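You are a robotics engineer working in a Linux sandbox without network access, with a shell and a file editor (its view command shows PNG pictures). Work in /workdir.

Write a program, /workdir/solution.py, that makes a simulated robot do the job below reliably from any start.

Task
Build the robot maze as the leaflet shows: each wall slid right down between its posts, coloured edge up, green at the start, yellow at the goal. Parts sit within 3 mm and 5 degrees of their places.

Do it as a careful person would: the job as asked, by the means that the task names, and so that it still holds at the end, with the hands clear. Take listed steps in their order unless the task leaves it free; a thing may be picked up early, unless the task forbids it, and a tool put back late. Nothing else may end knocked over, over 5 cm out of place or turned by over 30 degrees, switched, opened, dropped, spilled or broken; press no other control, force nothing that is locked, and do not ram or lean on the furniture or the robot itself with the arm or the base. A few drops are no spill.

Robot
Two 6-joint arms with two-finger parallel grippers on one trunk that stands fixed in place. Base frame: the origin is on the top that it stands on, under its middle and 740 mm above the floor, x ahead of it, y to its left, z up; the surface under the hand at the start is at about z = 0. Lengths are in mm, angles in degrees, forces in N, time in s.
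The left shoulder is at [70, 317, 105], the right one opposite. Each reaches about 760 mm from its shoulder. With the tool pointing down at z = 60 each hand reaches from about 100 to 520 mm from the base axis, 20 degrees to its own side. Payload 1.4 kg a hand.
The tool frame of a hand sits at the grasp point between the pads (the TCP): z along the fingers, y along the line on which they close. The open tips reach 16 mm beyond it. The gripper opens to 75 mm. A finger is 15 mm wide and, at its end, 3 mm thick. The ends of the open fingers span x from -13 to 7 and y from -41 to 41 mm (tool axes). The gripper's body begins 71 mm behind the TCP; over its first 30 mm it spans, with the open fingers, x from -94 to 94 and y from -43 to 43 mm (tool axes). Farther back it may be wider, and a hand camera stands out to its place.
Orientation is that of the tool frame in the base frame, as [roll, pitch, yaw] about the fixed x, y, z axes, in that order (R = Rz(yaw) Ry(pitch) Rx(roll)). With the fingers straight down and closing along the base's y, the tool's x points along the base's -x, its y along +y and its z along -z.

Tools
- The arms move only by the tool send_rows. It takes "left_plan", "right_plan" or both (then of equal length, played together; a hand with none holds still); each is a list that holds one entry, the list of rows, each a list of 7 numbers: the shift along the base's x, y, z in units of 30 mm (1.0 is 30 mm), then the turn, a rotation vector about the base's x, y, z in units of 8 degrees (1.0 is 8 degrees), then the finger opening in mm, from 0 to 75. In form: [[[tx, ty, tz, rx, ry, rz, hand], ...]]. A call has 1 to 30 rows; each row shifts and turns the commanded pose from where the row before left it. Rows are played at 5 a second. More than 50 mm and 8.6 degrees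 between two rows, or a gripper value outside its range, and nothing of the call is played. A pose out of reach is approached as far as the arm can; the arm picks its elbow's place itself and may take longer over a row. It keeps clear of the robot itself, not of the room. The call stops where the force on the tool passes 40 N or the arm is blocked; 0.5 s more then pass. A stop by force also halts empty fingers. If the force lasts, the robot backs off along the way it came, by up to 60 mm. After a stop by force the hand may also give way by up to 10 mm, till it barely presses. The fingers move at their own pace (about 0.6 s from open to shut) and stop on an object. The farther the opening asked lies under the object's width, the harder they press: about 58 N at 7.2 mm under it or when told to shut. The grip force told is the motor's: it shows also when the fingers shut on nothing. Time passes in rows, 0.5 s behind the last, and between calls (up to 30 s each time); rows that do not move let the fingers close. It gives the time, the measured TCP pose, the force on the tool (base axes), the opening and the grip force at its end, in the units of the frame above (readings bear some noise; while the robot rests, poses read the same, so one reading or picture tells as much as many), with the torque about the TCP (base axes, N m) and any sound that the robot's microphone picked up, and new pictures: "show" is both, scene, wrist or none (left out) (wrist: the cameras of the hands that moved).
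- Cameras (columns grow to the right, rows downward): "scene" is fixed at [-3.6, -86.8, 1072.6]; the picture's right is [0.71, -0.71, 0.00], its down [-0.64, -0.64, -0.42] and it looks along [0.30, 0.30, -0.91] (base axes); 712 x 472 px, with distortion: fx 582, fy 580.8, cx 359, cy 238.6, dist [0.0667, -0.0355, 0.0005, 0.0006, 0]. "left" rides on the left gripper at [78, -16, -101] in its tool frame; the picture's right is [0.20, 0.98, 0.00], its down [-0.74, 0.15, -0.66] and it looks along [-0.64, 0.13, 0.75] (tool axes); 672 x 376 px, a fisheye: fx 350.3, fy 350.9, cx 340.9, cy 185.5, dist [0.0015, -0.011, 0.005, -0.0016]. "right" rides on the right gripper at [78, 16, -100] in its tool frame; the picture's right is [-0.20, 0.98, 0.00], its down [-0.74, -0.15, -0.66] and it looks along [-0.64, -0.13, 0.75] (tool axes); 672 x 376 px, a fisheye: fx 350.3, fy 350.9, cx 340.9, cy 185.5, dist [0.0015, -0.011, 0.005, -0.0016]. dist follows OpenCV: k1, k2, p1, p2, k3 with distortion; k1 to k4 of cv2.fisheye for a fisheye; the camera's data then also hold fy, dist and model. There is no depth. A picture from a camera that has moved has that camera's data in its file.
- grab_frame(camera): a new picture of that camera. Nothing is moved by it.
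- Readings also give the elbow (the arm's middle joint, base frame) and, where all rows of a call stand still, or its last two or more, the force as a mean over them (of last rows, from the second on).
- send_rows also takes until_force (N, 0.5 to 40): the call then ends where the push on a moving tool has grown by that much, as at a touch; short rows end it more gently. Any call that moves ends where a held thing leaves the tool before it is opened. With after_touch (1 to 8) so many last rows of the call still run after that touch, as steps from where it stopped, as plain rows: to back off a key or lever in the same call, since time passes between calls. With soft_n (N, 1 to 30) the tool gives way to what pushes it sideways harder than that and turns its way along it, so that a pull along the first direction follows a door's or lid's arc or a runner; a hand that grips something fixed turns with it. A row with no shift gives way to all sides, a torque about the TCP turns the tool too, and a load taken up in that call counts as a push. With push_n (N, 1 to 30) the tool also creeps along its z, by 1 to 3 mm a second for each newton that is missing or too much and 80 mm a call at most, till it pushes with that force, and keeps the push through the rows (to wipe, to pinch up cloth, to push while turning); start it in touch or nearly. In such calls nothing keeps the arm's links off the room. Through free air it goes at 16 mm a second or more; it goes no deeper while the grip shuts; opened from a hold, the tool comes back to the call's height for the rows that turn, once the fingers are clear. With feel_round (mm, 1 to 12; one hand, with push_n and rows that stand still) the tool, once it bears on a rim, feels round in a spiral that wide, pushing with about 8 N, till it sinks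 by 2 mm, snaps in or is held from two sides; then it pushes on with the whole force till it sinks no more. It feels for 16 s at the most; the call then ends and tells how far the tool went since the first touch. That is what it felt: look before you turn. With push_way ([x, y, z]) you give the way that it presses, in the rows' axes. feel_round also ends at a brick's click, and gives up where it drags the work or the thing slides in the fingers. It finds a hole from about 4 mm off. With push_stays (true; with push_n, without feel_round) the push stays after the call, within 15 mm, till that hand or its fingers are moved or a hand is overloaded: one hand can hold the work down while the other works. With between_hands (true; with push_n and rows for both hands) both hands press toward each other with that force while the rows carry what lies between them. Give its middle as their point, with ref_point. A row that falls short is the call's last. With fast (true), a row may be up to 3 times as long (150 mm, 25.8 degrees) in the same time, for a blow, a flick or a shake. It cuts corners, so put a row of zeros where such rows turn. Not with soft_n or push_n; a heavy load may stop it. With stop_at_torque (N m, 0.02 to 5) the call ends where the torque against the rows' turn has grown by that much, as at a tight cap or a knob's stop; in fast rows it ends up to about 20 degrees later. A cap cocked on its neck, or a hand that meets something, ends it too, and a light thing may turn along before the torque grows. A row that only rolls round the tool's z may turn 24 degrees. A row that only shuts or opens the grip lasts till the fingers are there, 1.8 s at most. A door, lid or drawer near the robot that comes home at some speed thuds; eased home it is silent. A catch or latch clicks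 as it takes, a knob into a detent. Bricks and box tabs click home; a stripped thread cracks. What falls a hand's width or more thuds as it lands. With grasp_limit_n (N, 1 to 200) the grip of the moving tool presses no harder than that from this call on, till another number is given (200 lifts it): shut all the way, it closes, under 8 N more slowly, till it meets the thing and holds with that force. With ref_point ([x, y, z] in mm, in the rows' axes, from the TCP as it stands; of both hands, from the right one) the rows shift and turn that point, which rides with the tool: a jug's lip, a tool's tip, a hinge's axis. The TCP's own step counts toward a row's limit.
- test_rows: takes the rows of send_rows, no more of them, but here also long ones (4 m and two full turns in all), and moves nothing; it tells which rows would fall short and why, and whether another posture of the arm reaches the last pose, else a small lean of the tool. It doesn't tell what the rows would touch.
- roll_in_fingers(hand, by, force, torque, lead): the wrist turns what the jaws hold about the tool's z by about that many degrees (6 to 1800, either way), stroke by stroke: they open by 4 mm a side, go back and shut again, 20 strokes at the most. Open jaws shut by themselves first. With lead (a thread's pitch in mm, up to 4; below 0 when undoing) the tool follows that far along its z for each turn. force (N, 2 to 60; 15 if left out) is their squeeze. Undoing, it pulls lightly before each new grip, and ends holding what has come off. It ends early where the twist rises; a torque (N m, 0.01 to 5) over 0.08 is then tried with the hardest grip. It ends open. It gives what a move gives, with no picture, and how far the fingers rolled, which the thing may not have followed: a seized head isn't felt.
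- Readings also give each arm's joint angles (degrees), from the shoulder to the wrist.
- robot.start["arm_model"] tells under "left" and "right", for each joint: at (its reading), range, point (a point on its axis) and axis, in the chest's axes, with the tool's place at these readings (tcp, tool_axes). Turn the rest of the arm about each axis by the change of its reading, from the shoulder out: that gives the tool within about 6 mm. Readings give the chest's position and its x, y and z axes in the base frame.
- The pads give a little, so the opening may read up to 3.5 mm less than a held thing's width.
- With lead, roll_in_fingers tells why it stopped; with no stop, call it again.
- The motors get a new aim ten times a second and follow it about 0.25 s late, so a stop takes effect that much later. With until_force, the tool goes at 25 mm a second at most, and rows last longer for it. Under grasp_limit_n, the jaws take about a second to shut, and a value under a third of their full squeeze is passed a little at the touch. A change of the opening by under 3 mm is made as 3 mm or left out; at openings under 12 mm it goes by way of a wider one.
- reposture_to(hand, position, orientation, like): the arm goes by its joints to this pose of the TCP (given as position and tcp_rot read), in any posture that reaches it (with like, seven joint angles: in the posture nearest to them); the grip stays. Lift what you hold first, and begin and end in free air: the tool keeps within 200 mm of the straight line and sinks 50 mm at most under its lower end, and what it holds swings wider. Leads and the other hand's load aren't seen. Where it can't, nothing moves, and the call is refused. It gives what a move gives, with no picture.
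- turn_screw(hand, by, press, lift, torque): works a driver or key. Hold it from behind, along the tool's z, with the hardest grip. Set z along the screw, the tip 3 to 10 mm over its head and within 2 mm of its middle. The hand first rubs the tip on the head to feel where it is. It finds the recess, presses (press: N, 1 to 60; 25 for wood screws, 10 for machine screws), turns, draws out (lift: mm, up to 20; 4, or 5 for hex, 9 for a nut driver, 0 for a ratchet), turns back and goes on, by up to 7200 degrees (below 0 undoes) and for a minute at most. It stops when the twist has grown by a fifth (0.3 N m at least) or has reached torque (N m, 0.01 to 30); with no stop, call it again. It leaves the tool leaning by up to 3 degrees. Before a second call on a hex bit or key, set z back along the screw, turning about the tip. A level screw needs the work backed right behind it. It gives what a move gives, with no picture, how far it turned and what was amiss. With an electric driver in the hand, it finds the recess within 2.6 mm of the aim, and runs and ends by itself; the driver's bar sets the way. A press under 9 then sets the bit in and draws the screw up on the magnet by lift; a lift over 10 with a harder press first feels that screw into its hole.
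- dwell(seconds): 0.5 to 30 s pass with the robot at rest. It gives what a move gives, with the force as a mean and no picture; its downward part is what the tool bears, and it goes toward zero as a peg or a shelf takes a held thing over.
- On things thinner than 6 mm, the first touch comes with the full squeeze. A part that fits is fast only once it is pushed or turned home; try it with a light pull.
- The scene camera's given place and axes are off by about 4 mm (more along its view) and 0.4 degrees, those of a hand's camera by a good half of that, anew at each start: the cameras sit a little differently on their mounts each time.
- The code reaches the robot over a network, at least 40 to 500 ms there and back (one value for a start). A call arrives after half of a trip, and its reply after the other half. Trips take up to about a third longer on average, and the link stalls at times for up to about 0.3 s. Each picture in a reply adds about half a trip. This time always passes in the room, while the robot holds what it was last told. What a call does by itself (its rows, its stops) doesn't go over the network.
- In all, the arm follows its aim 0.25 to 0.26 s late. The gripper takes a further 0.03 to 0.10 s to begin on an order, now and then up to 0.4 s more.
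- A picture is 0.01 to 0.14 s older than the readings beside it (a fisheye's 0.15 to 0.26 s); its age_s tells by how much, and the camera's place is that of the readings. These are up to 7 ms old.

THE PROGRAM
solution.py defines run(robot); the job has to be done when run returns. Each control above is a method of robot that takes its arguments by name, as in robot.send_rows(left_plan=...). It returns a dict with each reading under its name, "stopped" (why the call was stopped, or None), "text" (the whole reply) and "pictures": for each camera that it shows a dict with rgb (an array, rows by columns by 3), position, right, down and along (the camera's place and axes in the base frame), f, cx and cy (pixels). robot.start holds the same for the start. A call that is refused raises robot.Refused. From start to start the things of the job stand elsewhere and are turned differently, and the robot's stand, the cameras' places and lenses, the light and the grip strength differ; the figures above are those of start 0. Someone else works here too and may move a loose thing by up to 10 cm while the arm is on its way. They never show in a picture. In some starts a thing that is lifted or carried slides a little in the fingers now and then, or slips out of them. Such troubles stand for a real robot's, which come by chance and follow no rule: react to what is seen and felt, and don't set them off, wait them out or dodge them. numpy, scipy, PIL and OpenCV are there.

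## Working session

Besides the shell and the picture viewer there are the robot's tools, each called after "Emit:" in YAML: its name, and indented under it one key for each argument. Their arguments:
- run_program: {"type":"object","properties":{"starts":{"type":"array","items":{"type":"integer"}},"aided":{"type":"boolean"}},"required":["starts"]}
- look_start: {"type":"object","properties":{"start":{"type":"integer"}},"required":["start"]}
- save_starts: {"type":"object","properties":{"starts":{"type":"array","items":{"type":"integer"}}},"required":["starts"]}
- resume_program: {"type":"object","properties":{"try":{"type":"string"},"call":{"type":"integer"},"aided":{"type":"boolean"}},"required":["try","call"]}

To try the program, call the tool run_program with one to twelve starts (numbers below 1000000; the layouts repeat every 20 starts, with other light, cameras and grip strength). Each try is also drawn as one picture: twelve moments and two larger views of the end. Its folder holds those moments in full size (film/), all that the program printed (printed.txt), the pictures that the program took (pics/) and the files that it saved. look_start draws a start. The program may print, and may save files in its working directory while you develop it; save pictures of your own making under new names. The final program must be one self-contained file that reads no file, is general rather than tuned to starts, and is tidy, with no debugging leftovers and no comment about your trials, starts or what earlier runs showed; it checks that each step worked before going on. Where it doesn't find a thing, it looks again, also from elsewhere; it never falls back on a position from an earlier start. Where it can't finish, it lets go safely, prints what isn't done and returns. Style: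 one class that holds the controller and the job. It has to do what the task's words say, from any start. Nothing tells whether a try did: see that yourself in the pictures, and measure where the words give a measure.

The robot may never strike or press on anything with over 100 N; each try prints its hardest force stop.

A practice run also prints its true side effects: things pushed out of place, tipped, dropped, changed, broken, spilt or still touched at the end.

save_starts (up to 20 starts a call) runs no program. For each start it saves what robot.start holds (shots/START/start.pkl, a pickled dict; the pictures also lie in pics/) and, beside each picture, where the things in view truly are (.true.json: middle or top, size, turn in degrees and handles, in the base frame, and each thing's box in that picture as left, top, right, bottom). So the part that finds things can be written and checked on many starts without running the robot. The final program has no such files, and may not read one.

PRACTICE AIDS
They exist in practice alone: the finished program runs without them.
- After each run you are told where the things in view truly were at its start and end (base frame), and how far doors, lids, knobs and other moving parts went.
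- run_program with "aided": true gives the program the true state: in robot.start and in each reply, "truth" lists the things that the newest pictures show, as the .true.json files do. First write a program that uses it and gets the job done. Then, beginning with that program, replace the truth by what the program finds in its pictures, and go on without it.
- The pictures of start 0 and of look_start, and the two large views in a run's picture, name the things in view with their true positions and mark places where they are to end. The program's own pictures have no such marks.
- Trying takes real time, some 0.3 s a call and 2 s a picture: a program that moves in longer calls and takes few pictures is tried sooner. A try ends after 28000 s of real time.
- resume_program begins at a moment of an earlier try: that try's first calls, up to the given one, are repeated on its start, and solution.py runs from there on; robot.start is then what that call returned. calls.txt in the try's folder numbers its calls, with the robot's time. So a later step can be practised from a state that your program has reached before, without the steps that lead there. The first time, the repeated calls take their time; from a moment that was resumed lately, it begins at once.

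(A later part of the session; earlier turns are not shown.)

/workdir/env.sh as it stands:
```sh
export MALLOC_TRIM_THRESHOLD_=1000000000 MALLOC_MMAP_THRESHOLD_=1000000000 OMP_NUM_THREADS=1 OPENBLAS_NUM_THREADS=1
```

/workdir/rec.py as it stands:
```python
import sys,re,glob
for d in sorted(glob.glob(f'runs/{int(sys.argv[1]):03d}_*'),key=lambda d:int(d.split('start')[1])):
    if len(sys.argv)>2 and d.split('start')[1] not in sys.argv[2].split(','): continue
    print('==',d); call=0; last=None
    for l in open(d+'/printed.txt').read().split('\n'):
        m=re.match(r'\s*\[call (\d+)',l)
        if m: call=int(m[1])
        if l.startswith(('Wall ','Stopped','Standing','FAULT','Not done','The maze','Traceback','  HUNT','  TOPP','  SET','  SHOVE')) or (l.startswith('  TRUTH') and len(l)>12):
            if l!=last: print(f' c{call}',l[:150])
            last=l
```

Emit:
run_program:
  starts: [9,1,3,5,6,7,16,17,18,19,20,21]
  aided: true

```text
start 9: the program ran to its end; ended at 766 s after 252 calls; force stops 0; side effects: none; picture: runs/019_start9/film.png
truly, at the start (base frame, mm): red-topped wall middle [238.0, 506.0, 23.0], turned -90.0 degrees; red-topped wall middle [284.0, 54.0, 23.0], turned -90.0 degrees; red-topped wall middle [330.0, 506.0, 23.0], turned -90.0 degrees; red-topped wall middle [376.0, 54.0, 23.0], turned -90.0 degrees; yellow-topped wall middle [284.0, 506.0, 23.0], turned -90.0 degrees; green-topped wall middle [330.0, 54.0, 23.0], turned -90.0 degrees; red-topped wall middle [376.0, 506.0, 23.0], turned -90.0 degrees; red-topped wall middle [422.0, 506.0, 23.0], turned -90.0 degrees; red-topped wall middle [238.0, 54.0, 23.0], turned -90.0 degrees; red-topped wall middle [422.0, 54.0, 23.0], turned -90.0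 degrees; red scrap tray middle [315.0, -185.0, 13.0], turned -90.0 degrees; new servo middle [275.0, -470.0, 24.0], turned -82.0 degrees; leaflet middle [587.0, -450.0, 133.0], turned -90.0 degrees; burnt servo middle [405.0, -565.0, 24.0], turned -102.0 degrees; scanner head middle [284.0, -565.0, 19.0], turned -75.0 degrees
truly, at the end (base frame, mm): red-topped wall middle [285.0, 325.0, 28.0], turned -180.0 degrees; red-topped wall middle [285.0, 145.0, 28.0], turned 0.0 degrees; red-topped wall middle [375.0, 415.0, 28.0], turned -180.0 degrees; red-topped wall middle [375.0, 235.0, 28.0], turned 0.0 degrees; yellow-topped wall middle [420.0, 190.0, 28.0], turned 90.0 degrees; green-topped wall middle [285.0, 415.0, 28.0], turned 0.0 degrees; red-topped wall middle [420.0, 370.0, 28.0], turned -90.0 degrees; red-topped wall middle [452.0, 378.0, 6.0], turned -91.0 degrees; red-topped wall middle [240.0, 280.0, 28.0], turned -90.0 degrees; red-topped wall middle [420.0, 280.0, 28.0], turned -90.0 degrees; red scrap tray middle [315.0, -185.0, 13.0], turned -90.0 degrees; new servo middle [275.0, -470.0, 24.0], turned -82.0 degrees; leaflet middle [587.0, -450.0, 133.0], turned -90.0 degrees; burnt servo middle [405.0, -565.0, 24.0], turned -102.0 degrees; scanner head middle [284.0, -565.0, 19.0], turned -75.0 degrees
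                                                                                                                                                                                                                                                                                                                                                                                                                                                                                                                                                                                                                                                                                                                                                                                                                                                                                                                                                                                                                                                                                                                                                                                                                                                                                                                                                                                                                                                                                                                                                                                                                                                                                                                                                                                                                                                                                                                                                                                                                                                                                                                                                                                                                                                                                                                                                                                                                                                                                                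                                                                                   
real 486 cpu 82

start 1: the program ran to its end; ended at 649 s after 238 calls; force stops 0; side effects: none; picture: runs/019_start1/film.png
truly, at the start (base frame, mm): red-topped wall middle [238.0, 506.0, 23.0], turned -90.0 degrees; red-topped wall middle [284.0, 54.0, 23.0], turned -90.0 degrees; red-topped wall middle [330.0, 506.0, 23.0], turned -90.0 degrees; red-topped wall middle [376.0, 54.0, 23.0], turned -90.0 degrees; yellow-topped wall middle [284.0, 506.0, 23.0], turned -90.0 degrees; green-topped wall middle [330.0, 54.0, 23.0], turned -90.0 degrees; red-topped wall middle [376.0, 506.0, 23.0], turned -90.0 degrees; red-topped wall middle [422.0, 506.0, 23.0], turned -90.0 degrees; red-topped wall middle [238.0, 54.0, 23.0], turned -90.0 degrees; red-topped wall middle [422.0, 54.0, 23.0], turned -90.0 degrees; red scrap tray middle [315.0, -185.0, 13.0], turned -90.0 degrees; new servo middle [275.0, -470.0, 24.0], turned -82.0 degrees; leaflet middle [587.0, -450.0, 133.0], turned -90.0 degrees; burnt servo middle [405.0, -565.0, 24.0], turned -102.0 degrees; scanner head middle [284.0, -565.0, 19.0], turned -75.0 degrees
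truly, at the end (base frame, mm): red-topped wall middle [240.0, 280.0, 28.0], turned 90.0 degrees; red-topped wall middle [285.0, 145.0, 28.0], turned 0.0 degrees; red-topped wall middle [285.0, 325.0, 28.0], turned 180.0 degrees; red-topped wall middle [375.0, 235.0, 28.0], turned 1.0 degrees; yellow-topped wall middle [420.0, 190.0, 28.0], turned 90.0 degrees; green-topped wall middle [285.0, 415.0, 28.0], turned 0.0 degrees; red-topped wall middle [375.0, 415.0, 28.0], turned -179.0 degrees; red-topped wall middle [420.0, 370.0, 28.0], turned -90.0 degrees; red-topped wall middle [240.0, 190.0, 28.0], turned -89.0 degrees; red-topped wall middle [420.0, 280.0, 28.0], turned -90.0 degrees; red scrap tray middle [315.0, -185.0, 13.0], turned -90.0 degrees; new servo middle [275.0, -470.0, 24.0], turned -82.0 degrees; leaflet middle [587.0, -450.0, 133.0], turned -90.0 degrees; burnt servo middle [405.0, -565.0, 24.0], turned -102.0 degrees; scanner head middle [284.0, -565.0, 19.0], turned -75.0 degrees
                                                                                                                                                                                                                                                                                                                                                                                                                                                                                                                                                                                                                                                                                                                                                                                                                                                                                                                                                                                                                                                                                                                                                                                                                                                                                                                                                                                                                                 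                                                                                                                                                                                                                                                                                                                                                                                                                                                                                                                                                                                                                                                                                                                                                                                                                                                                                                                                                                                                                                                                                                                                                  
real 396 cpu 39

start 3: the program ran to its end; ended at 650 s after 245 calls; force stops 0; side effects: none; picture: runs/019_start3/film.png
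truly, at the start (base frame, mm): red-topped wall middle [188.0, 506.0, 23.0], turned -90.0 degrees; red-topped wall middle [234.0, 54.0, 23.0], turned -90.0 degrees; red-topped wall middle [280.0, 506.0, 23.0], turned -90.0 degrees; red-topped wall middle [326.0, 54.0, 23.0], turned -90.0 degrees; yellow-topped wall middle [234.0, 506.0, 23.0], turned -90.0 degrees; green-topped wall middle [280.0, 54.0, 23.0], turned -90.0 degrees; red-topped wall middle [326.0, 506.0, 23.0], turned -90.0 degrees; red-topped wall middle [372.0, 506.0, 23.0], turned -90.0 degrees; red-topped wall middle [188.0, 54.0, 23.0], turned -90.0 degrees; red-topped wall middle [372.0, 54.0, 23.0], turned -90.0 degrees; leaflet middle [537.0, -450.0, 133.0], turned -90.0 degrees; red scrap tray middle [265.0, -185.0, 13.0], turned -90.0 degrees; new servo middle [225.0, -470.0, 24.0], turned -82.0 degrees; burnt servo middle [355.0, -565.0, 24.0], turned -102.0 degrees; scanner head middle [234.0, -565.0, 19.0], turned -75.0 degrees
truly, at the end (base frame, mm): red-topped wall middle [190.0, 190.0, 28.0], turned 90.0 degrees; red-topped wall middle [235.0, 145.0, 28.0], turned 0.0 degrees; red-topped wall middle [235.0, 325.0, 28.0], turned 180.0 degrees; red-topped wall middle [325.0, 235.0, 28.0], turned 0.0 degrees; yellow-topped wall middle [370.0, 190.0, 28.0], turned 90.0 degrees; green-topped wall middle [235.0, 415.0, 28.0], turned 0.0 degrees; red-topped wall middle [325.0, 415.0, 28.0], turned -180.0 degrees; red-topped wall middle [370.0, 370.0, 28.0], turned -90.0 degrees; red-topped wall middle [190.0, 280.0, 28.0], turned -90.0 degrees; red-topped wall middle [370.0, 280.0, 28.0], turned -90.0 degrees; leaflet middle [537.0, -450.0, 133.0], turned -90.0 degrees; red scrap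 tray middle [265.0, -185.0, 13.0], turned -90.0 degrees; new servo middle [225.0, -470.0, 24.0], turned -82.0 degrees; burnt servo middle [355.0, -565.0, 24.0], turned -102.0 degrees; scanner head middle [234.0, -565.0, 19.0], turned -75.0 degrees
                                                                                                                                                                                                                                                                                                                                                                                                                                                                                                                                                                                                                                                                                                                                                                                                                                                                                                                                                                                                                                                                                                                                                                                                                                                                                                                                                                                                                                                                                                                                                                                                                                                                                                                                                                                                                                                                                                                                                                                                                                                                                                                                                                                                                                       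                                                                                                                                                                                                                                                                                                                                            
real 413 cpu 51

start 5: the program ran to its end; ended at 960 s after 349 calls; force stops 2, the hardest at 44 N; side effects: none; picture: runs/019_start5/film.png
truly, at the start (base frame, mm): red-topped wall middle [238.0, 506.0, 23.0], turned -90.0 degrees; red-topped wall middle [284.0, 54.0, 23.0], turned -90.0 degrees; red-topped wall middle [330.0, 506.0, 23.0], turned -90.0 degrees; red-topped wall middle [376.0, 54.0, 23.0], turned -90.0 degrees; yellow-topped wall middle [284.0, 506.0, 23.0], turned -90.0 degrees; green-topped wall middle [330.0, 54.0, 23.0], turned -90.0 degrees; red-topped wall middle [376.0, 506.0, 23.0], turned -90.0 degrees; red-topped wall middle [422.0, 506.0, 23.0], turned -90.0 degrees; red-topped wall middle [238.0, 54.0, 23.0], turned -90.0 degrees; red-topped wall middle [422.0, 54.0, 23.0], turned -90.0 degrees; red scrap tray middle [315.0, -185.0, 13.0], turned -90.0 degrees; new servo middle [275.0, -470.0, 24.0], turned -82.0 degrees; leaflet middle [587.0, -450.0, 133.0], turned -90.0 degrees; burnt servo middle [405.0, -565.0, 24.0], turned -102.0 degrees; scanner head middle [284.0, -565.0, 19.0], turned -75.0 degrees
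truly, at the end (base frame, mm): red-topped wall middle [375.0, 235.0, 28.0], turned -180.0 degrees; red-topped wall middle [240.0, 280.0, 28.0], turned -90.0 degrees; red-topped wall middle [375.0, 415.0, 28.0], turned -180.0 degrees; red-topped wall middle [240.0, 190.0, 28.0], turned -89.0 degrees; yellow-topped wall middle [420.0, 190.0, 28.0], turned 90.0 degrees; green-topped wall middle [285.0, 415.0, 28.0], turned 0.0 degrees; red-topped wall middle [420.0, 370.0, 28.0], turned -90.0 degrees; red-topped wall middle [420.0, 280.0, 28.0], turned 91.0 degrees; red-topped wall middle [285.0, 145.0, 28.0], turned 0.0 degrees; red-topped wall middle [285.0, 325.0, 28.0], turned 0.0 degrees; red scrap tray middle [315.0, -185.0, 13.0], turned -90.0 degrees; new servo middle [275.0, -470.0, 24.0], turned -82.0 degrees; leaflet middle [587.0, -450.0, 133.0], turned -90.0 degrees; burnt servo middle [405.0, -565.0, 24.0], turned -102.0 degrees; scanner head middle [284.0, -565.0, 19.0], turned -75.0 degrees
                                                                                                                                                                                                                                                                                                                                                                                                                                                                                                                                                                                                                                                                                                                                                                                                                                                                                                                                                                                                                                                                                                                                                                                                                                                                                                                                                                                                                                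                                                                                                                                                                                                                                                                                                                                                                                                                                                                                                                                                                                                                                                                                                                                                                                                                                                                                                                                                                                                                                                                                                                                                   
real 619 cpu 98

start 6: the program ran to its end; ended at 580 s after 212 calls; force stops 0; side effects: none; picture: runs/019_start6/film.png
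truly, at the start (base frame, mm): red-topped wall middle [238.0, 506.0, 23.0], turned -90.0 degrees; red-topped wall middle [284.0, 54.0, 23.0], turned -90.0 degrees; red-topped wall middle [330.0, 506.0, 23.0], turned -90.0 degrees; red-topped wall middle [376.0, 54.0, 23.0], turned -90.0 degrees; yellow-topped wall middle [284.0, 506.0, 23.0], turned -90.0 degrees; green-topped wall middle [330.0, 54.0, 23.0], turned -90.0 degrees; red-topped wall middle [376.0, 506.0, 23.0], turned -90.0 degrees; red-topped wall middle [422.0, 506.0, 23.0], turned -90.0 degrees; red-topped wall middle [238.0, 54.0, 23.0], turned -90.0 degrees; red-topped wall middle [422.0, 54.0, 23.0], turned -90.0 degrees; red scrap tray middle [315.0, -185.0, 13.0], turned -90.0 degrees; new servo middle [275.0, -470.0, 24.0], turned -82.0 degrees; leaflet middle [587.0, -450.0, 133.0], turned -90.0 degrees; burnt servo middle [405.0, -565.0, 24.0], turned -102.0 degrees; scanner head middle [284.0, -565.0, 19.0], turned -75.0 degrees
truly, at the end (base frame, mm): red-topped wall middle [375.0, 415.0, 28.0], turned -180.0 degrees; red-topped wall middle [285.0, 325.0, 28.0], turned 0.0 degrees; red-topped wall middle [357.0, 452.0, 9.0], turned -180.0 degrees; red-topped wall middle [375.0, 235.0, 28.0], turned 0.0 degrees; yellow-topped wall middle [420.0, 190.0, 28.0], turned 90.0 degrees; green-topped wall middle [285.0, 415.0, 28.0], turned 0.0 degrees; red-topped wall middle [420.0, 370.0, 28.0], turned -90.0 degrees; red-topped wall middle [420.0, 280.0, 28.0], turned -90.0 degrees; red-topped wall middle [285.0, 145.0, 28.0], turned 0.0 degrees; red-topped wall middle [240.0, 280.0, 28.0], turned 90.0 degrees; red scrap tray middle [315.0, -185.0, 13.0], turned -90.0 degrees; new servo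 middle [275.0, -470.0, 24.0], turned -82.0 degrees; leaflet middle [587.0, -450.0, 133.0], turned -90.0 degrees; burnt servo middle [405.0, -565.0, 24.0], turned -102.0 degrees; scanner head middle [284.0, -565.0, 19.0], turned -75.0 degrees
                                                                                                                                                                                                                                                                                                                                                                                                                                                                                                                                                                                                                                                                                                                                                                                                                                                                                                                                                                                                                                                                                                                                                                                                                                                                                                                                                                                                                                                                                                                                                                                                                                                                                                                                                                                                                                                                                                                                                                                                                                                                                                                                                                                                                                             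                                                                                                                                                                                                                                                                                                                                      
real 387 cpu 61

start 7: the program ran to its end; ended at 606 s after 237 calls; force stops 0; side effects: none; picture: runs/019_start7/film.png
truly, at the start (base frame, mm): red-topped wall middle [238.0, 506.0, 23.0], turned -90.0 degrees; red-topped wall middle [284.0, 54.0, 23.0], turned -90.0 degrees; red-topped wall middle [330.0, 506.0, 23.0], turned -90.0 degrees; red-topped wall middle [376.0, 54.0, 23.0], turned -90.0 degrees; yellow-topped wall middle [284.0, 506.0, 23.0], turned -90.0 degrees; green-topped wall middle [330.0, 54.0, 23.0], turned -90.0 degrees; red-topped wall middle [376.0, 506.0, 23.0], turned -90.0 degrees; red-topped wall middle [422.0, 506.0, 23.0], turned -90.0 degrees; red-topped wall middle [238.0, 54.0, 23.0], turned -90.0 degrees; red-topped wall middle [422.0, 54.0, 23.0], turned -90.0 degrees; red scrap tray middle [315.0, -185.0, 13.0], turned -90.0 degrees; new servo middle [275.0, -470.0, 24.0], turned -82.0 degrees; leaflet middle [587.0, -450.0, 133.0], turned -90.0 degrees; burnt servo middle [405.0, -565.0, 24.0], turned -102.0 degrees; scanner head middle [284.0, -565.0, 19.0], turned -75.0 degrees
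truly, at the end (base frame, mm): red-topped wall middle [285.0, 325.0, 28.0], turned -180.0 degrees; red-topped wall middle [285.0, 145.0, 28.0], turned 0.0 degrees; red-topped wall middle [375.0, 415.0, 28.0], turned -179.0 degrees; red-topped wall middle [375.0, 235.0, 28.0], turned 0.0 degrees; yellow-topped wall middle [420.0, 190.0, 28.0], turned 90.0 degrees; green-topped wall middle [285.0, 415.0, 28.0], turned 0.0 degrees; red-topped wall middle [420.0, 370.0, 28.0], turned -90.0 degrees; red-topped wall middle [420.0, 280.0, 28.0], turned 90.0 degrees; red-topped wall middle [240.0, 280.0, 28.0], turned -90.0 degrees; red-topped wall middle [240.0, 190.0, 28.0], turned -90.0 degrees; red scrap tray middle [315.0, -185.0, 13.0], turned -90.0 degrees; new servo middle [275.0, -470.0, 24.0], turned -82.0 degrees; leaflet middle [587.0, -450.0, 133.0], turned -90.0 degrees; burnt servo middle [405.0, -565.0, 24.0], turned -102.0 degrees; scanner head middle [284.0, -565.0, 19.0], turned -75.0 degrees
                                                                                                                                                                                                                                                                                                                                                                                                                                                                                                                                                                                                                                                                                                                                                                                                                                                                                                                                                                                                                                                                                                                                                                                                                                                                                                                                                                                                                                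                                                                                                                                                                                                                                                                                                                                                                                                                                                                                                                                                                                                                                                                                                                                                                                                                                                                                                                                                                                                                                                                                                                                                   
real 380 cpu 39

start 16: the program ran to its end; ended at 612 s after 227 calls; force stops 0; side effects: none; picture: runs/019_start16/film.png
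truly, at the start (base frame, mm): red-topped wall middle [238.0, 506.0, 23.0], turned -90.0 degrees; red-topped wall middle [284.0, 54.0, 23.0], turned -90.0 degrees; red-topped wall middle [330.0, 506.0, 23.0], turned -90.0 degrees; red-topped wall middle [376.0, 54.0, 23.0], turned -90.0 degrees; yellow-topped wall middle [284.0, 506.0, 23.0], turned -90.0 degrees; green-topped wall middle [330.0, 54.0, 23.0], turned -90.0 degrees; red-topped wall middle [376.0, 506.0, 23.0], turned -90.0 degrees; red-topped wall middle [422.0, 506.0, 23.0], turned -90.0 degrees; red-topped wall middle [238.0, 54.0, 23.0], turned -90.0 degrees; red-topped wall middle [406.0, 29.0, 23.0], turned 90.0 degrees; red scrap tray middle [315.0, -185.0, 13.0], turned -90.0 degrees; new servo middle [275.0, -470.0, 24.0], turned -82.0 degrees; leaflet middle [587.0, -450.0, 133.0], turned -90.0 degrees; burnt servo middle [405.0, -565.0, 24.0], turned -102.0 degrees; scanner head middle [284.0, -565.0, 19.0], turned -75.0 degrees
truly, at the end (base frame, mm): red-topped wall middle [285.0, 325.0, 28.0], turned -180.0 degrees; red-topped wall middle [285.0, 145.0, 28.0], turned 0.0 degrees; red-topped wall middle [375.0, 415.0, 28.0], turned -180.0 degrees; red-topped wall middle [375.0, 235.0, 28.0], turned 0.0 degrees; yellow-topped wall middle [420.0, 190.0, 28.0], turned 91.0 degrees; green-topped wall middle [285.0, 415.0, 28.0], turned 0.0 degrees; red-topped wall middle [420.0, 370.0, 28.0], turned -90.0 degrees; red-topped wall middle [420.0, 280.0, 28.0], turned 91.0 degrees; red-topped wall middle [240.0, 280.0, 28.0], turned -90.0 degrees; red-topped wall middle [240.0, 190.0, 28.0], turned 90.0 degrees; red scrap tray middle [315.0, -185.0, 13.0], turned -90.0 degrees; new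 servo middle [275.0, -470.0, 24.0], turned -82.0 degrees; leaflet middle [587.0, -450.0, 133.0], turned -90.0 degrees; burnt servo middle [405.0, -565.0, 24.0], turned -102.0 degrees; scanner head middle [284.0, -565.0, 19.0], turned -75.0 degrees
                                                                                                                                                                                                                                                                                                                                                                                                                                                                                                                                                                                                                                                                                                                                                                                                                                                                                                                                                                                                                                                                                                                                                                                                                                                                                                                                                                                                                                                                                                                                                                                                                                                                                                                                                                                                                                                                                                                                                                                                                                                                                                                                                                                                                                       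                                                                                                                                                                                                                                                                                                                                            
real 379 cpu 39

start 17: the program ran to its end; ended at 874 s after 309 calls; force stops 0; side effects: none; picture: runs/019_start17/film.png
truly, at the start (base frame, mm): red-topped wall middle [238.0, 506.0, 23.0], turned -90.0 degrees; red-topped wall middle [284.0, 54.0, 23.0], turned -90.0 degrees; red-topped wall middle [330.0, 506.0, 23.0], turned -90.0 degrees; red-topped wall middle [376.0, 54.0, 23.0], turned -90.0 degrees; yellow-topped wall middle [284.0, 506.0, 23.0], turned -90.0 degrees; green-topped wall middle [330.0, 54.0, 23.0], turned -90.0 degrees; red-topped wall middle [376.0, 506.0, 23.0], turned -90.0 degrees; red-topped wall middle [422.0, 506.0, 23.0], turned -90.0 degrees; red-topped wall middle [238.0, 54.0, 23.0], turned -90.0 degrees; red-topped wall middle [422.0, 54.0, 23.0], turned -90.0 degrees; red scrap tray middle [315.0, -185.0, 13.0], turned -90.0 degrees; new servo middle [275.0, -470.0, 24.0], turned -82.0 degrees; leaflet middle [587.0, -450.0, 133.0], turned -90.0 degrees; burnt servo middle [405.0, -565.0, 24.0], turned -102.0 degrees; scanner head middle [284.0, -565.0, 19.0], turned -75.0 degrees
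truly, at the end (base frame, mm): red-topped wall middle [285.0, 325.0, 28.0], turned -180.0 degrees; red-topped wall middle [240.0, 280.0, 28.0], turned -90.0 degrees; red-topped wall middle [375.0, 415.0, 28.0], turned -180.0 degrees; red-topped wall middle [375.0, 235.0, 28.0], turned 0.0 degrees; yellow-topped wall middle [420.0, 190.0, 28.0], turned 90.0 degrees; green-topped wall middle [285.0, 415.0, 28.0], turned 0.0 degrees; red-topped wall middle [420.0, 370.0, 28.0], turned -90.0 degrees; red-topped wall middle [451.0, 360.0, 11.0], turned 91.0 degrees; red-topped wall middle [240.0, 190.0, 28.0], turned -90.0 degrees; red-topped wall middle [420.0, 280.0, 28.0], turned -90.0 degrees; red scrap tray middle [315.0, -185.0, 13.0], turned -90.0 degrees; new servo middle [275.0, -470.0, 24.0], turned -82.0 degrees; leaflet middle [587.0, -450.0, 133.0], turned -90.0 degrees; burnt servo middle [405.0, -565.0, 24.0], turned -102.0 degrees; scanner head middle [284.0, -565.0, 19.0], turned -75.0 degrees; leaflet middle [604.0, 352.0, 133.0], turned -89.0 degrees
                                                                                                                                                                                                                                                                                                                                                                                                                                                                                                                                                                                                                                                                                                                                                                                                                                                                                                                                                                                                                                                                                                                                                                                                                                                                                                                                                                  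                                                                                                                                                                                                                                                                                                                                                                                                                                                                                                                                                                                                                                                                                                                                                                                                                                                                                                                                                                                                                                                                                                                                                                                                                
real 634 cpu 138

start 18: the program ran to its end; ended at 585 s after 221 calls; force stops 0; side effects: none; picture: runs/019_start18/film.png
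truly, at the start (base frame, mm): red-topped wall middle [238.0, 506.0, 23.0], turned -90.0 degrees; red-topped wall middle [284.0, 54.0, 23.0], turned -90.0 degrees; red-topped wall middle [330.0, 506.0, 23.0], turned -90.0 degrees; red-topped wall middle [376.0, 54.0, 23.0], turned -90.0 degrees; yellow-topped wall middle [284.0, 506.0, 23.0], turned -90.0 degrees; green-topped wall middle [330.0, 54.0, 23.0], turned -90.0 degrees; red-topped wall middle [376.0, 506.0, 23.0], turned -90.0 degrees; red-topped wall middle [422.0, 506.0, 23.0], turned -90.0 degrees; red-topped wall middle [238.0, 54.0, 23.0], turned -90.0 degrees; red-topped wall middle [422.0, 54.0, 23.0], turned -90.0 degrees; red scrap tray middle [315.0, -185.0, 13.0], turned -90.0 degrees; new servo middle [275.0, -470.0, 24.0], turned -82.0 degrees; leaflet middle [587.0, -450.0, 133.0], turned -90.0 degrees; burnt servo middle [405.0, -565.0, 24.0], turned -102.0 degrees; scanner head middle [284.0, -565.0, 19.0], turned -75.0 degrees
truly, at the end (base frame, mm): red-topped wall middle [285.0, 325.0, 28.0], turned -180.0 degrees; red-topped wall middle [285.0, 145.0, 28.0], turned 0.0 degrees; red-topped wall middle [240.0, 190.0, 28.0], turned 91.0 degrees; red-topped wall middle [375.0, 235.0, 28.0], turned 0.0 degrees; yellow-topped wall middle [420.0, 190.0, 28.0], turned 90.0 degrees; green-topped wall middle [285.0, 415.0, 28.0], turned 1.0 degrees; red-topped wall middle [375.0, 415.0, 28.0], turned 0.0 degrees; red-topped wall middle [420.0, 370.0, 28.0], turned -90.0 degrees; red-topped wall middle [240.0, 280.0, 28.0], turned -90.0 degrees; red-topped wall middle [420.0, 280.0, 28.0], turned -90.0 degrees; red scrap tray middle [315.0, -185.0, 13.0], turned -90.0 degrees; new servo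 middle [275.0, -470.0, 24.0], turned -82.0 degrees; leaflet middle [587.0, -450.0, 133.0], turned -90.0 degrees; burnt servo middle [405.0, -565.0, 24.0], turned -102.0 degrees; scanner head middle [284.0, -565.0, 19.0], turned -75.0 degrees; leaflet middle [585.0, 322.0, 133.0], turned -91.0 degrees
                                                                                                                                                                                                                                                                                                                                                                                                                                                                                                                                                                                                                                                                                                                                                                                                                                                                                                                                                                                                                                                                                                                                                                                                                                                                                                                                                                                                                                                                                                                                                                                                                                                                                                                                                                                                                                                                                                                                                                                                                                                                                                                                                                                 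                                                                                                                                                                                                                                                                                                                                                                                                  
real 372 cpu 39

start 19: the program ran to its end; ended at 516 s after 212 calls; force stops 0; side effects: none; picture: runs/019_start19/film.png
truly, at the start (base frame, mm): red-topped wall middle [238.0, 506.0, 23.0], turned -90.0 degrees; red-topped wall middle [284.0, 54.0, 23.0], turned -90.0 degrees; red-topped wall middle [330.0, 506.0, 23.0], turned -90.0 degrees; red-topped wall middle [376.0, 54.0, 23.0], turned -90.0 degrees; yellow-topped wall middle [284.0, 506.0, 23.0], turned -90.0 degrees; green-topped wall middle [330.0, 54.0, 23.0], turned -90.0 degrees; red-topped wall middle [376.0, 506.0, 23.0], turned -90.0 degrees; red-topped wall middle [422.0, 506.0, 23.0], turned -90.0 degrees; red-topped wall middle [238.0, 54.0, 23.0], turned -90.0 degrees; red-topped wall middle [422.0, 54.0, 23.0], turned -90.0 degrees; red scrap tray middle [315.0, -185.0, 13.0], turned -90.0 degrees; new servo middle [275.0, -470.0, 24.0], turned -82.0 degrees; leaflet middle [587.0, -450.0, 133.0], turned -90.0 degrees; burnt servo middle [405.0, -565.0, 24.0], turned -102.0 degrees; scanner head middle [284.0, -565.0, 19.0], turned -75.0 degrees
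truly, at the end (base frame, mm): red-topped wall middle [285.0, 325.0, 28.0], turned -180.0 degrees; red-topped wall middle [285.0, 145.0, 28.0], turned 0.0 degrees; red-topped wall middle [375.0, 415.0, 28.0], turned -179.0 degrees; red-topped wall middle [375.0, 235.0, 28.0], turned 0.0 degrees; yellow-topped wall middle [420.0, 190.0, 28.0], turned 90.0 degrees; green-topped wall middle [285.0, 415.0, 28.0], turned 0.0 degrees; red-topped wall middle [420.0, 370.0, 28.0], turned -90.0 degrees; red-topped wall middle [420.0, 280.0, 28.0], turned 90.0 degrees; red-topped wall middle [125.0, 233.0, 4.0], turned -69.0 degrees; red-topped wall middle [422.0, 54.0, 23.0], turned -90.0 degrees; red scrap tray middle [315.0, -185.0, 13.0], turned -90.0 degrees; new servo middle [275.0, -470.0, 24.0], turned -82.0 degrees; leaflet middle [587.0, -450.0, 133.0], turned -90.0 degrees; burnt servo middle [405.0, -565.0, 24.0], turned -102.0 degrees; scanner head middle [284.0, -565.0, 19.0], turned -75.0 degrees
                                                                                                                                                                                                                                                                                                                                                                                                                                                                                                                                                                                                                                                                                                                                                                                                                                                                                                                                                                                                                                                                                                                                                                                                                                                                                                                                                                                                                                  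                                                                                                                                                                                                                                                                                                                                                                                                                                                                                                                                                                                                                                                                                                                                                                                                                                                                                                                                                                                                                                                                                                                                                 
real 311 cpu 32

start 20: the program ran to its end; ended at 642 s after 245 calls; force stops 0; side effects: none; picture: runs/019_start20/film.png
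truly, at the start (base frame, mm): red-topped wall middle [238.0, 506.0, 23.0], turned -90.0 degrees; red-topped wall middle [284.0, 54.0, 23.0], turned -90.0 degrees; red-topped wall middle [330.0, 506.0, 23.0], turned -90.0 degrees; red-topped wall middle [376.0, 54.0, 23.0], turned -90.0 degrees; yellow-topped wall middle [284.0, 506.0, 23.0], turned -90.0 degrees; green-topped wall middle [330.0, 54.0, 23.0], turned -90.0 degrees; red-topped wall middle [395.0, 473.0, 23.0], turned 98.0 degrees; red-topped wall middle [422.0, 506.0, 23.0], turned -90.0 degrees; red-topped wall middle [238.0, 54.0, 23.0], turned -90.0 degrees; red-topped wall middle [422.0, 54.0, 23.0], turned -90.0 degrees; red scrap tray middle [315.0, -185.0, 13.0], turned -90.0 degrees; new servo middle [275.0, -470.0, 24.0], turned -82.0 degrees; leaflet middle [587.0, -450.0, 133.0], turned -90.0 degrees; burnt servo middle [405.0, -565.0, 24.0], turned -102.0 degrees; scanner head middle [284.0, -565.0, 19.0], turned -75.0 degrees
truly, at the end (base frame, mm): red-topped wall middle [285.0, 325.0, 28.0], turned -180.0 degrees; red-topped wall middle [285.0, 145.0, 28.0], turned 0.0 degrees; red-topped wall middle [375.0, 415.0, 28.0], turned -180.0 degrees; red-topped wall middle [375.0, 235.0, 28.0], turned 0.0 degrees; yellow-topped wall middle [420.0, 190.0, 28.0], turned 90.0 degrees; green-topped wall middle [285.0, 415.0, 28.0], turned 0.0 degrees; red-topped wall middle [420.0, 370.0, 28.0], turned 90.0 degrees; red-topped wall middle [420.0, 280.0, 28.0], turned 90.0 degrees; red-topped wall middle [240.0, 280.0, 28.0], turned -90.0 degrees; red-topped wall middle [240.0, 190.0, 28.0], turned -90.0 degrees; red scrap tray middle [315.0, -185.0, 13.0], turned -90.0 degrees; new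 servo middle [275.0, -470.0, 24.0], turned -82.0 degrees; leaflet middle [587.0, -450.0, 133.0], turned -90.0 degrees; burnt servo middle [405.0, -565.0, 24.0], turned -102.0 degrees; scanner head middle [284.0, -565.0, 19.0], turned -75.0 degrees
                                                                                                                                                                                                                                                                                                                                                                                                                                                                                                                                                                                                                                                                                                                                                                                                                                                                                                                                                                                                                                                                                                                                                                                                                                                                                                                                                                                                                                                                                                                                                                                                                                                                                                                                                                                                                                                                                                                                                                                                                                                                                                                                                                                                                                       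                                                                                                                                                                                                                                                                                                                                            
real 436 cpu 71

start 21: the program ran to its end; ended at 588 s after 209 calls; force stops 0; side effects: none; picture: runs/019_start21/film.png
truly, at the start (base frame, mm): red-topped wall middle [238.0, 506.0, 23.0], turned -90.0 degrees; red-topped wall middle [284.0, 54.0, 23.0], turned -90.0 degrees; red-topped wall middle [330.0, 506.0, 23.0], turned -90.0 degrees; red-topped wall middle [376.0, 54.0, 23.0], turned -90.0 degrees; yellow-topped wall middle [284.0, 506.0, 23.0], turned -90.0 degrees; green-topped wall middle [330.0, 54.0, 23.0], turned -90.0 degrees; red-topped wall middle [376.0, 506.0, 23.0], turned -90.0 degrees; red-topped wall middle [422.0, 506.0, 23.0], turned -90.0 degrees; red-topped wall middle [238.0, 54.0, 23.0], turned -90.0 degrees; red-topped wall middle [422.0, 54.0, 23.0], turned -90.0 degrees; red scrap tray middle [315.0, -185.0, 13.0], turned -90.0 degrees; new servo middle [275.0, -470.0, 24.0], turned -82.0 degrees; leaflet middle [587.0, -450.0, 133.0], turned -90.0 degrees; burnt servo middle [405.0, -565.0, 24.0], turned -102.0 degrees; scanner head middle [284.0, -565.0, 19.0], turned -75.0 degrees
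truly, at the end (base frame, mm): red-topped wall middle [240.0, 280.0, 28.0], turned 90.0 degrees; red-topped wall middle [285.0, 145.0, 28.0], turned 0.0 degrees; red-topped wall middle [285.0, 325.0, 28.0], turned -180.0 degrees; red-topped wall middle [375.0, 235.0, 28.0], turned 0.0 degrees; yellow-topped wall middle [484.0, 223.0, 6.0], turned 95.0 degrees; green-topped wall middle [285.0, 415.0, 28.0], turned 0.0 degrees; red-topped wall middle [375.0, 415.0, 28.0], turned -180.0 degrees; red-topped wall middle [420.0, 370.0, 28.0], turned -90.0 degrees; red-topped wall middle [240.0, 190.0, 28.0], turned -90.0 degrees; red-topped wall middle [420.0, 280.0, 28.0], turned -90.0 degrees; red scrap tray middle [315.0, -185.0, 13.0], turned -90.0 degrees; new servo middle [275.0, -470.0, 24.0], turned -82.0 degrees; leaflet middle [587.0, -450.0, 133.0], turned -90.0 degrees; burnt servo middle [405.0, -565.0, 24.0], turned -102.0 degrees; scanner head middle [284.0, -565.0, 19.0], turned -75.0 degrees
                                                                                                                                                                                                                                                                                                                                                                                                                                                                                                                                                                                                                                                                                                                                                                                                                                                                                                                                                                                                                                                                                                                                                                                                                                                                                                                                                                                                                                 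                                                                                                                                                                                                                                                                                                                                                                                                                                                                                                                                                                                                                                                                                                                                                                                                                                                                                                                                                                                                                                                                                                                                                  
real 410 cpu 62
```

```bash
cd /workdir && source env.sh && python rec.py 19 9,5,6,17,19,21
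```

```text
== runs/019_start5
 c9 FAULT drop from row 14 of 30
 c11 Wall 1: the wall has left the fingers.
 c17   HUNT yellow scene yellow [361.7 345.8  31.5] yaw 1 tilt 0 pitch -0
 c39 FAULT drop from row 9 of 30
 c41 Wall 2: the wall has left the fingers.
 c45   TRUTH [('r', [373.0, 506.0, 23.0], -90.0, 15), ('r', [424.0, 486.0, 19.0], 163.0, 90)]
 c47   HUNT red scene red [434.9 480.6  19.6] yaw 163 tilt 90 pitch -0
 c49   HUNT red scene red [380.5 499.5  24.3] yaw 90 tilt 0 pitch -0
 c52   TOPPLED 3.0
 c68   SET DOWN [283. 232.  26. 127. 125.  -1.]
 c136 Wall 6: stopped in row 16 (left hand): the held thing left the tool; the commanded pose is now the measured one.
 c142   HUNT red scene red [301.2 331.3  28.1] yaw 1 tilt 0 pitch -0
 c155 Wall 6: stopped in row 9 (left hand): the force on the tool passed its limit at 42 N (the readings are from after the stop); the commanded pose is now
 c159 Wall 6: stopped in row 5 (left hand): the force on the tool passed its limit at 44 N (the readings are from after the stop); the commanded pose is now
 c162   TRUTH [('r', [200.0, 543.0, 106.0], 31.0, 42)]
 c164   HUNT red scene None
 c165 Wall 6: the board or the held wall could not be made out.
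 c168   TRUTH [('r', [290.0, 348.0, 16.0], 179.0, 90), ('r', [197.0, 542.0, 81.0], 30.0, 40)]
 c170   HUNT red scene red [300.8 342.4  16.9] yaw 179 tilt 90 pitch -0
 c180 Wall 6: the wall could not be lined up.
 c183   TRUTH [('r', [291.0, 350.0, 16.0], 177.0, 90), ('r', [199.0, 544.0, 102.0], 30.0, 43)]
 c185   HUNT red scene red [301.3 345.1  15.9] yaw 177 tilt 90 pitch -0
 c195 Wall 6: the wall could not be lined up.
 c202   SET DOWN [ 281.   42.   50. -105. -103.  -38.]
 c204   TOPPLED 3.0
 c222   SET DOWN [286. 230.  24. 128. 126.  -0.]
 c255 Wall 9: the fingers did not close on the wall.
 c262   TRUTH [('r', [304.0, 52.0, 16.0], -90.0, 71)]
 c264   HUNT red scene red [312.6  45.8  18.6] yaw -90 tilt 68 pitch -0
 c279   SET DOWN [283. 189.  27. 128. 126.  -1.]
 c282   TOPPLED 2.6
 c300   SET DOWN [283. 231.  27. 128. 125.  -1.]
 c349 The maze is built.
== runs/019_start6
 c57 FAULT drop from row 12 of 22
 c58 Wall 4: the wall has left the fingers.
 c62   TRUTH [('r', [358.0, 458.0, 13.0], -179.0, 117)]
 c64   HUNT red scene red [360.5 480.8  16.2] yaw 1 tilt 118 pitch -1
 c68 Wall 4: the fingers did not close on the wall.
 c77   TRUTH [('r', [357.0, 452.0, 9.0], -180.0, 102)]
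 c79   HUNT red scene red [360.2 475.4  11.1] yaw -0 tilt 100 pitch 0
 c143 FAULT drop from row 1 of 22
 c144 Wall 8: the wall has left the fingers.
 c148   TRUTH [('r', [357.0, 452.0, 9.0], -180.0, 102)]
 c150   HUNT red scene red [360.2 474.9  10.9] yaw 0 tilt 101 pitch -1
 c152   HUNT red scene red [237.7  76.1  27.2] yaw 90 tilt 0 pitch -0
 c186   TRUTH [('r', [357.0, 452.0, 9.0], -180.0, 102)]
 c194 Wall 10: no red wall was found that can be taken.
 c196   TRUTH [('r', [357.0, 452.0, 9.0], -180.0, 102)]
 c198   HUNT red scene red [360.1 474.8  10.7] yaw 0 tilt 102 pitch -0
 c201   TRUTH [('r', [357.0, 452.0, 9.0], -180.0, 102)]
 c209 Wall 10: no red wall was found that can be taken.
 c212 Not done: the red wall at (-90, -90) of step 6.
== runs/019_start9
 c42 FAULT drop from row 11 of 15
 c43 Wall 3: the wall has left the fingers.
 c47   TRUTH [('r', [452.0, 378.0, 6.0], -91.0, 90)]
 c49   HUNT red scene red [450.  393.4   7.2] yaw 90 tilt 90 pitch 0
 c59 Wall 3: the wall did not enter its grooves.
 c75 FAULT drop from row 2 of 24
 c76 Wall 4: the wall has left the fingers.
 c80   TRUTH [('r', [452.0, 378.0, 6.0], -91.0, 90)]
 c82   HUNT red scene red [449.4 392.5   7.8] yaw 89 tilt 90 pitch 0
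 c84   HUNT red scene red [327.4 519.7  24.6] yaw 90 tilt 0 pitch 0
 c176   TRUTH [('r', [452.0, 378.0, 6.0], -91.0, 90)]
 c183 Wall 10: a pose was out of reach.
 c188   TRUTH [('r', [452.0, 378.0, 6.0], -91.0, 90)]
 c190   HUNT red scene red [450.3 392.8   7.1] yaw 90 tilt 90 pitch -0
 c193   TRUTH [('r', [452.0, 378.0, 6.0], -91.0, 90)]
 c200 Wall 10: a pose was out of reach.
 c204   TRUTH [('r', [452.0, 378.0, 6.0], -91.0, 90)]
 c206   HUNT red scene red [450.3 393.1   6.5] yaw 90 tilt 90 pitch -0
 c209   TRUTH [('r', [452.0, 378.0, 6.0], -91.0, 90)]
 c216 Wall 10: a pose was out of reach.
 c220   TRUTH [('r', [452.0, 378.0, 6.0], -91.0, 90)]
 c222   HUNT red scene red [450.8 392.5   7.9] yaw 90 tilt 90 pitch -0
 c225   TRUTH [('r', [452.0, 378.0, 6.0], -91.0, 90)]
 c232 Wall 10: a pose was out of reach.
 c236   TRUTH [('r', [452.0, 378.0, 6.0], -91.0, 90)]
 c238   HUNT red scene red [450.7 392.8   6.9] yaw 90 tilt 90 pitch -0
 c241   TRUTH [('r', [452.0, 378.0, 6.0], -91.0, 90)]
 c248 Wall 10: a pose was out of reach.
 c248 Stopped: a pose was out of reach.
 c252 Not done: the red wall at (-90, -90) of step 6.
== runs/019_start17
 c30 FAULT drop from row 21 of 30
 c32 Wall 2: the wall has left the fingers.
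 c36   TRUTH [('r', [451.0, 360.0, 11.0], 91.0, 109)]
 c38   HUNT red scene red [452.5 358.9  11.5] yaw 92 tilt 111 pitch 1
 c64 Wall 3: the wall did not enter its grooves.
 c150 FAULT drop from row 19 of 23
 c151 Wall 8: the wall has left the fingers.
 c155   TRUTH [('r', [280.0, 159.0, 16.0], -24.0, 90), ('r', [451.0, 360.0, 11.0], 91.0, 109)]
 c157   HUNT red scene red [281.8 158.5  15.3] yaw 156 tilt 90 pitch -0
 c159   HUNT red scene red [451.7 358.4  11.6] yaw 92 tilt 110 pitch 0
 c176 Wall 8: the wall did not go right down.
 c188   TRUTH [('r', [280.0, 159.0, 16.0], -24.0, 90), ('r', [451.0, 360.0, 11.0], 91.0, 109), ('r', [190.0, 540.0, 111.0], 30.0, 1)]
 c190   HUNT red scene red [280.7 158.   17.2] yaw -24 tilt 85 pitch -2
 c192   HUNT red scene None
 c200 Wall 8: the wall did not go right down.
 c203   TRUTH [('r', [280.0, 159.0, 16.0], -24.0, 90), ('r', [451.0, 360.0, 11.0], 91.0, 109), ('r', [190.0, 540.0, 113.0], 30.0, 1)]
 c205   HUNT red scene red [280.4 158.   16.7] yaw -24 tilt 84 pitch -3
 c207   HUNT red scene red [449.2 357.5  13.2] yaw 91 tilt 90 pitch 0
 c214 Wall 8: the wall did not go right down.
 c217   TRUTH [('r', [280.0, 159.0, 16.0], -24.0, 90), ('r', [451.0, 360.0, 11.0], 91.0, 109), ('r', [189.0, 539.0, 114.0], 30.0, 1)]
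 c219   HUNT red scene red [280.9 158.2  15.8] yaw -24 tilt 87 pitch -1
 c221   HUNT red scene None
 c228 Wall 8: the wall did not go right down.
 c235   SET DOWN [ 248.   66.   36. -125. -122.   -3.]
 c238   TOPPLED 2.7
 c255   SET DOWN [ 289.  239.   24. -127. -122.    1.]
 c272   TRUTH [('r', [451.0, 360.0, 11.0], 91.0, 109)]
 c272   HUNT red left None
 c272   TRUTH [('r', [451.0, 360.0, 11.0], 91.0, 109)]
 c274   HUNT red scene red [238.7  53.5  23.2] yaw -89 tilt 0 pitch 0
 c276   HUNT red scene red [452.8 359.   10.3] yaw 92 tilt 113 pitch 1
 c293   TRUTH [('r', [451.0, 360.0, 11.0], 91.0, 109)]
 c295   HUNT red scene red [452.2 358.7  10.8] yaw 92 tilt 112 pitch 1
 c298   TRUTH [('r', [451.0, 360.0, 11.0], 91.0, 109)]
 c306 Wall 8: no red wall was found that can be taken.
 c309 Not done: the red wall at (-45, -135) of step 5.
== runs/019_start19
 c9 FAULT drop from row 3 of 30
 c11 Wall 1: the wall has left the fingers.
 c15   TRUTH [('y', [292.0, 481.0, 19.0], -100.0, 90)]
 c17   HUNT yellow scene yellow [299.8 486.   24.3] yaw -101 tilt 90 pitch 0
 c22   TOPPLED 2.7
 c38   SET DOWN [ 281.  239.   31. -124. -130.   -3.]
 c163 FAULT drop from row 6 of 17
 c164 Wall 9: the wall has left the fingers.
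 c168   TRUTH [('r', [125.0, 233.0, 4.0], -69.0, 90)]
 c168   HUNT red scene None
 c170 Wall 9: a pose was out of reach.
 c185 Wall 10: a pose was out of reach.
 c203 Stopped: a pose was out of reach.
 c206 Standing clear: a pose was out of reach.
 c212 Not done: the red wall at (-90, 0) of step 6; the red wall at (-90, -90) of step 6.
== runs/019_start21
 c9 FAULT drop from row 26 of 30
 c11 Wall 1: the wall has left the fingers.
 c15   TRUTH [('y', [484.0, 223.0, 6.0], 95.0, 85)]
 c17   HUNT yellow scene yellow [491.2 228.1   7.7] yaw -85 tilt 90 pitch -0
 c20   TRUTH [('y', [484.0, 223.0, 6.0], 95.0, 85)]
 c28 Wall 1: no yellow wall was found that can be taken.
 c29 Wall 2: the wall is no longer where it was.
 c33   TRUTH [('y', [484.0, 223.0, 6.0], 95.0, 85)]
 c35   HUNT yellow scene yellow [491.1 228.1   7.9] yaw -84 tilt 90 pitch -0
 c121 FAULT drop from row 10 of 23
 c122 Wall 7: the wall has left the fingers.
 c126   TRUTH [('y', [484.0, 223.0, 6.0], 95.0, 85)]
 c128   HUNT red scene red [384.1 179.1  27.6] yaw -29 tilt 0 pitch 0
 c130   HUNT yellow scene yellow [491.1 228.    7.2] yaw -84 tilt 90 pitch -0
 c193   TRUTH [('y', [484.0, 223.0, 6.0], 95.0, 85)]
 c195   HUNT yellow scene yellow [491.4 227.3   8.9] yaw -84 tilt 90 pitch -0
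 c198   TRUTH [('y', [484.0, 223.0, 6.0], 95.0, 85)]
 c206 Wall 1: no yellow wall was found that can be taken.
 c209 Not done: the yellow wall at (90, -90) of step 2.
```

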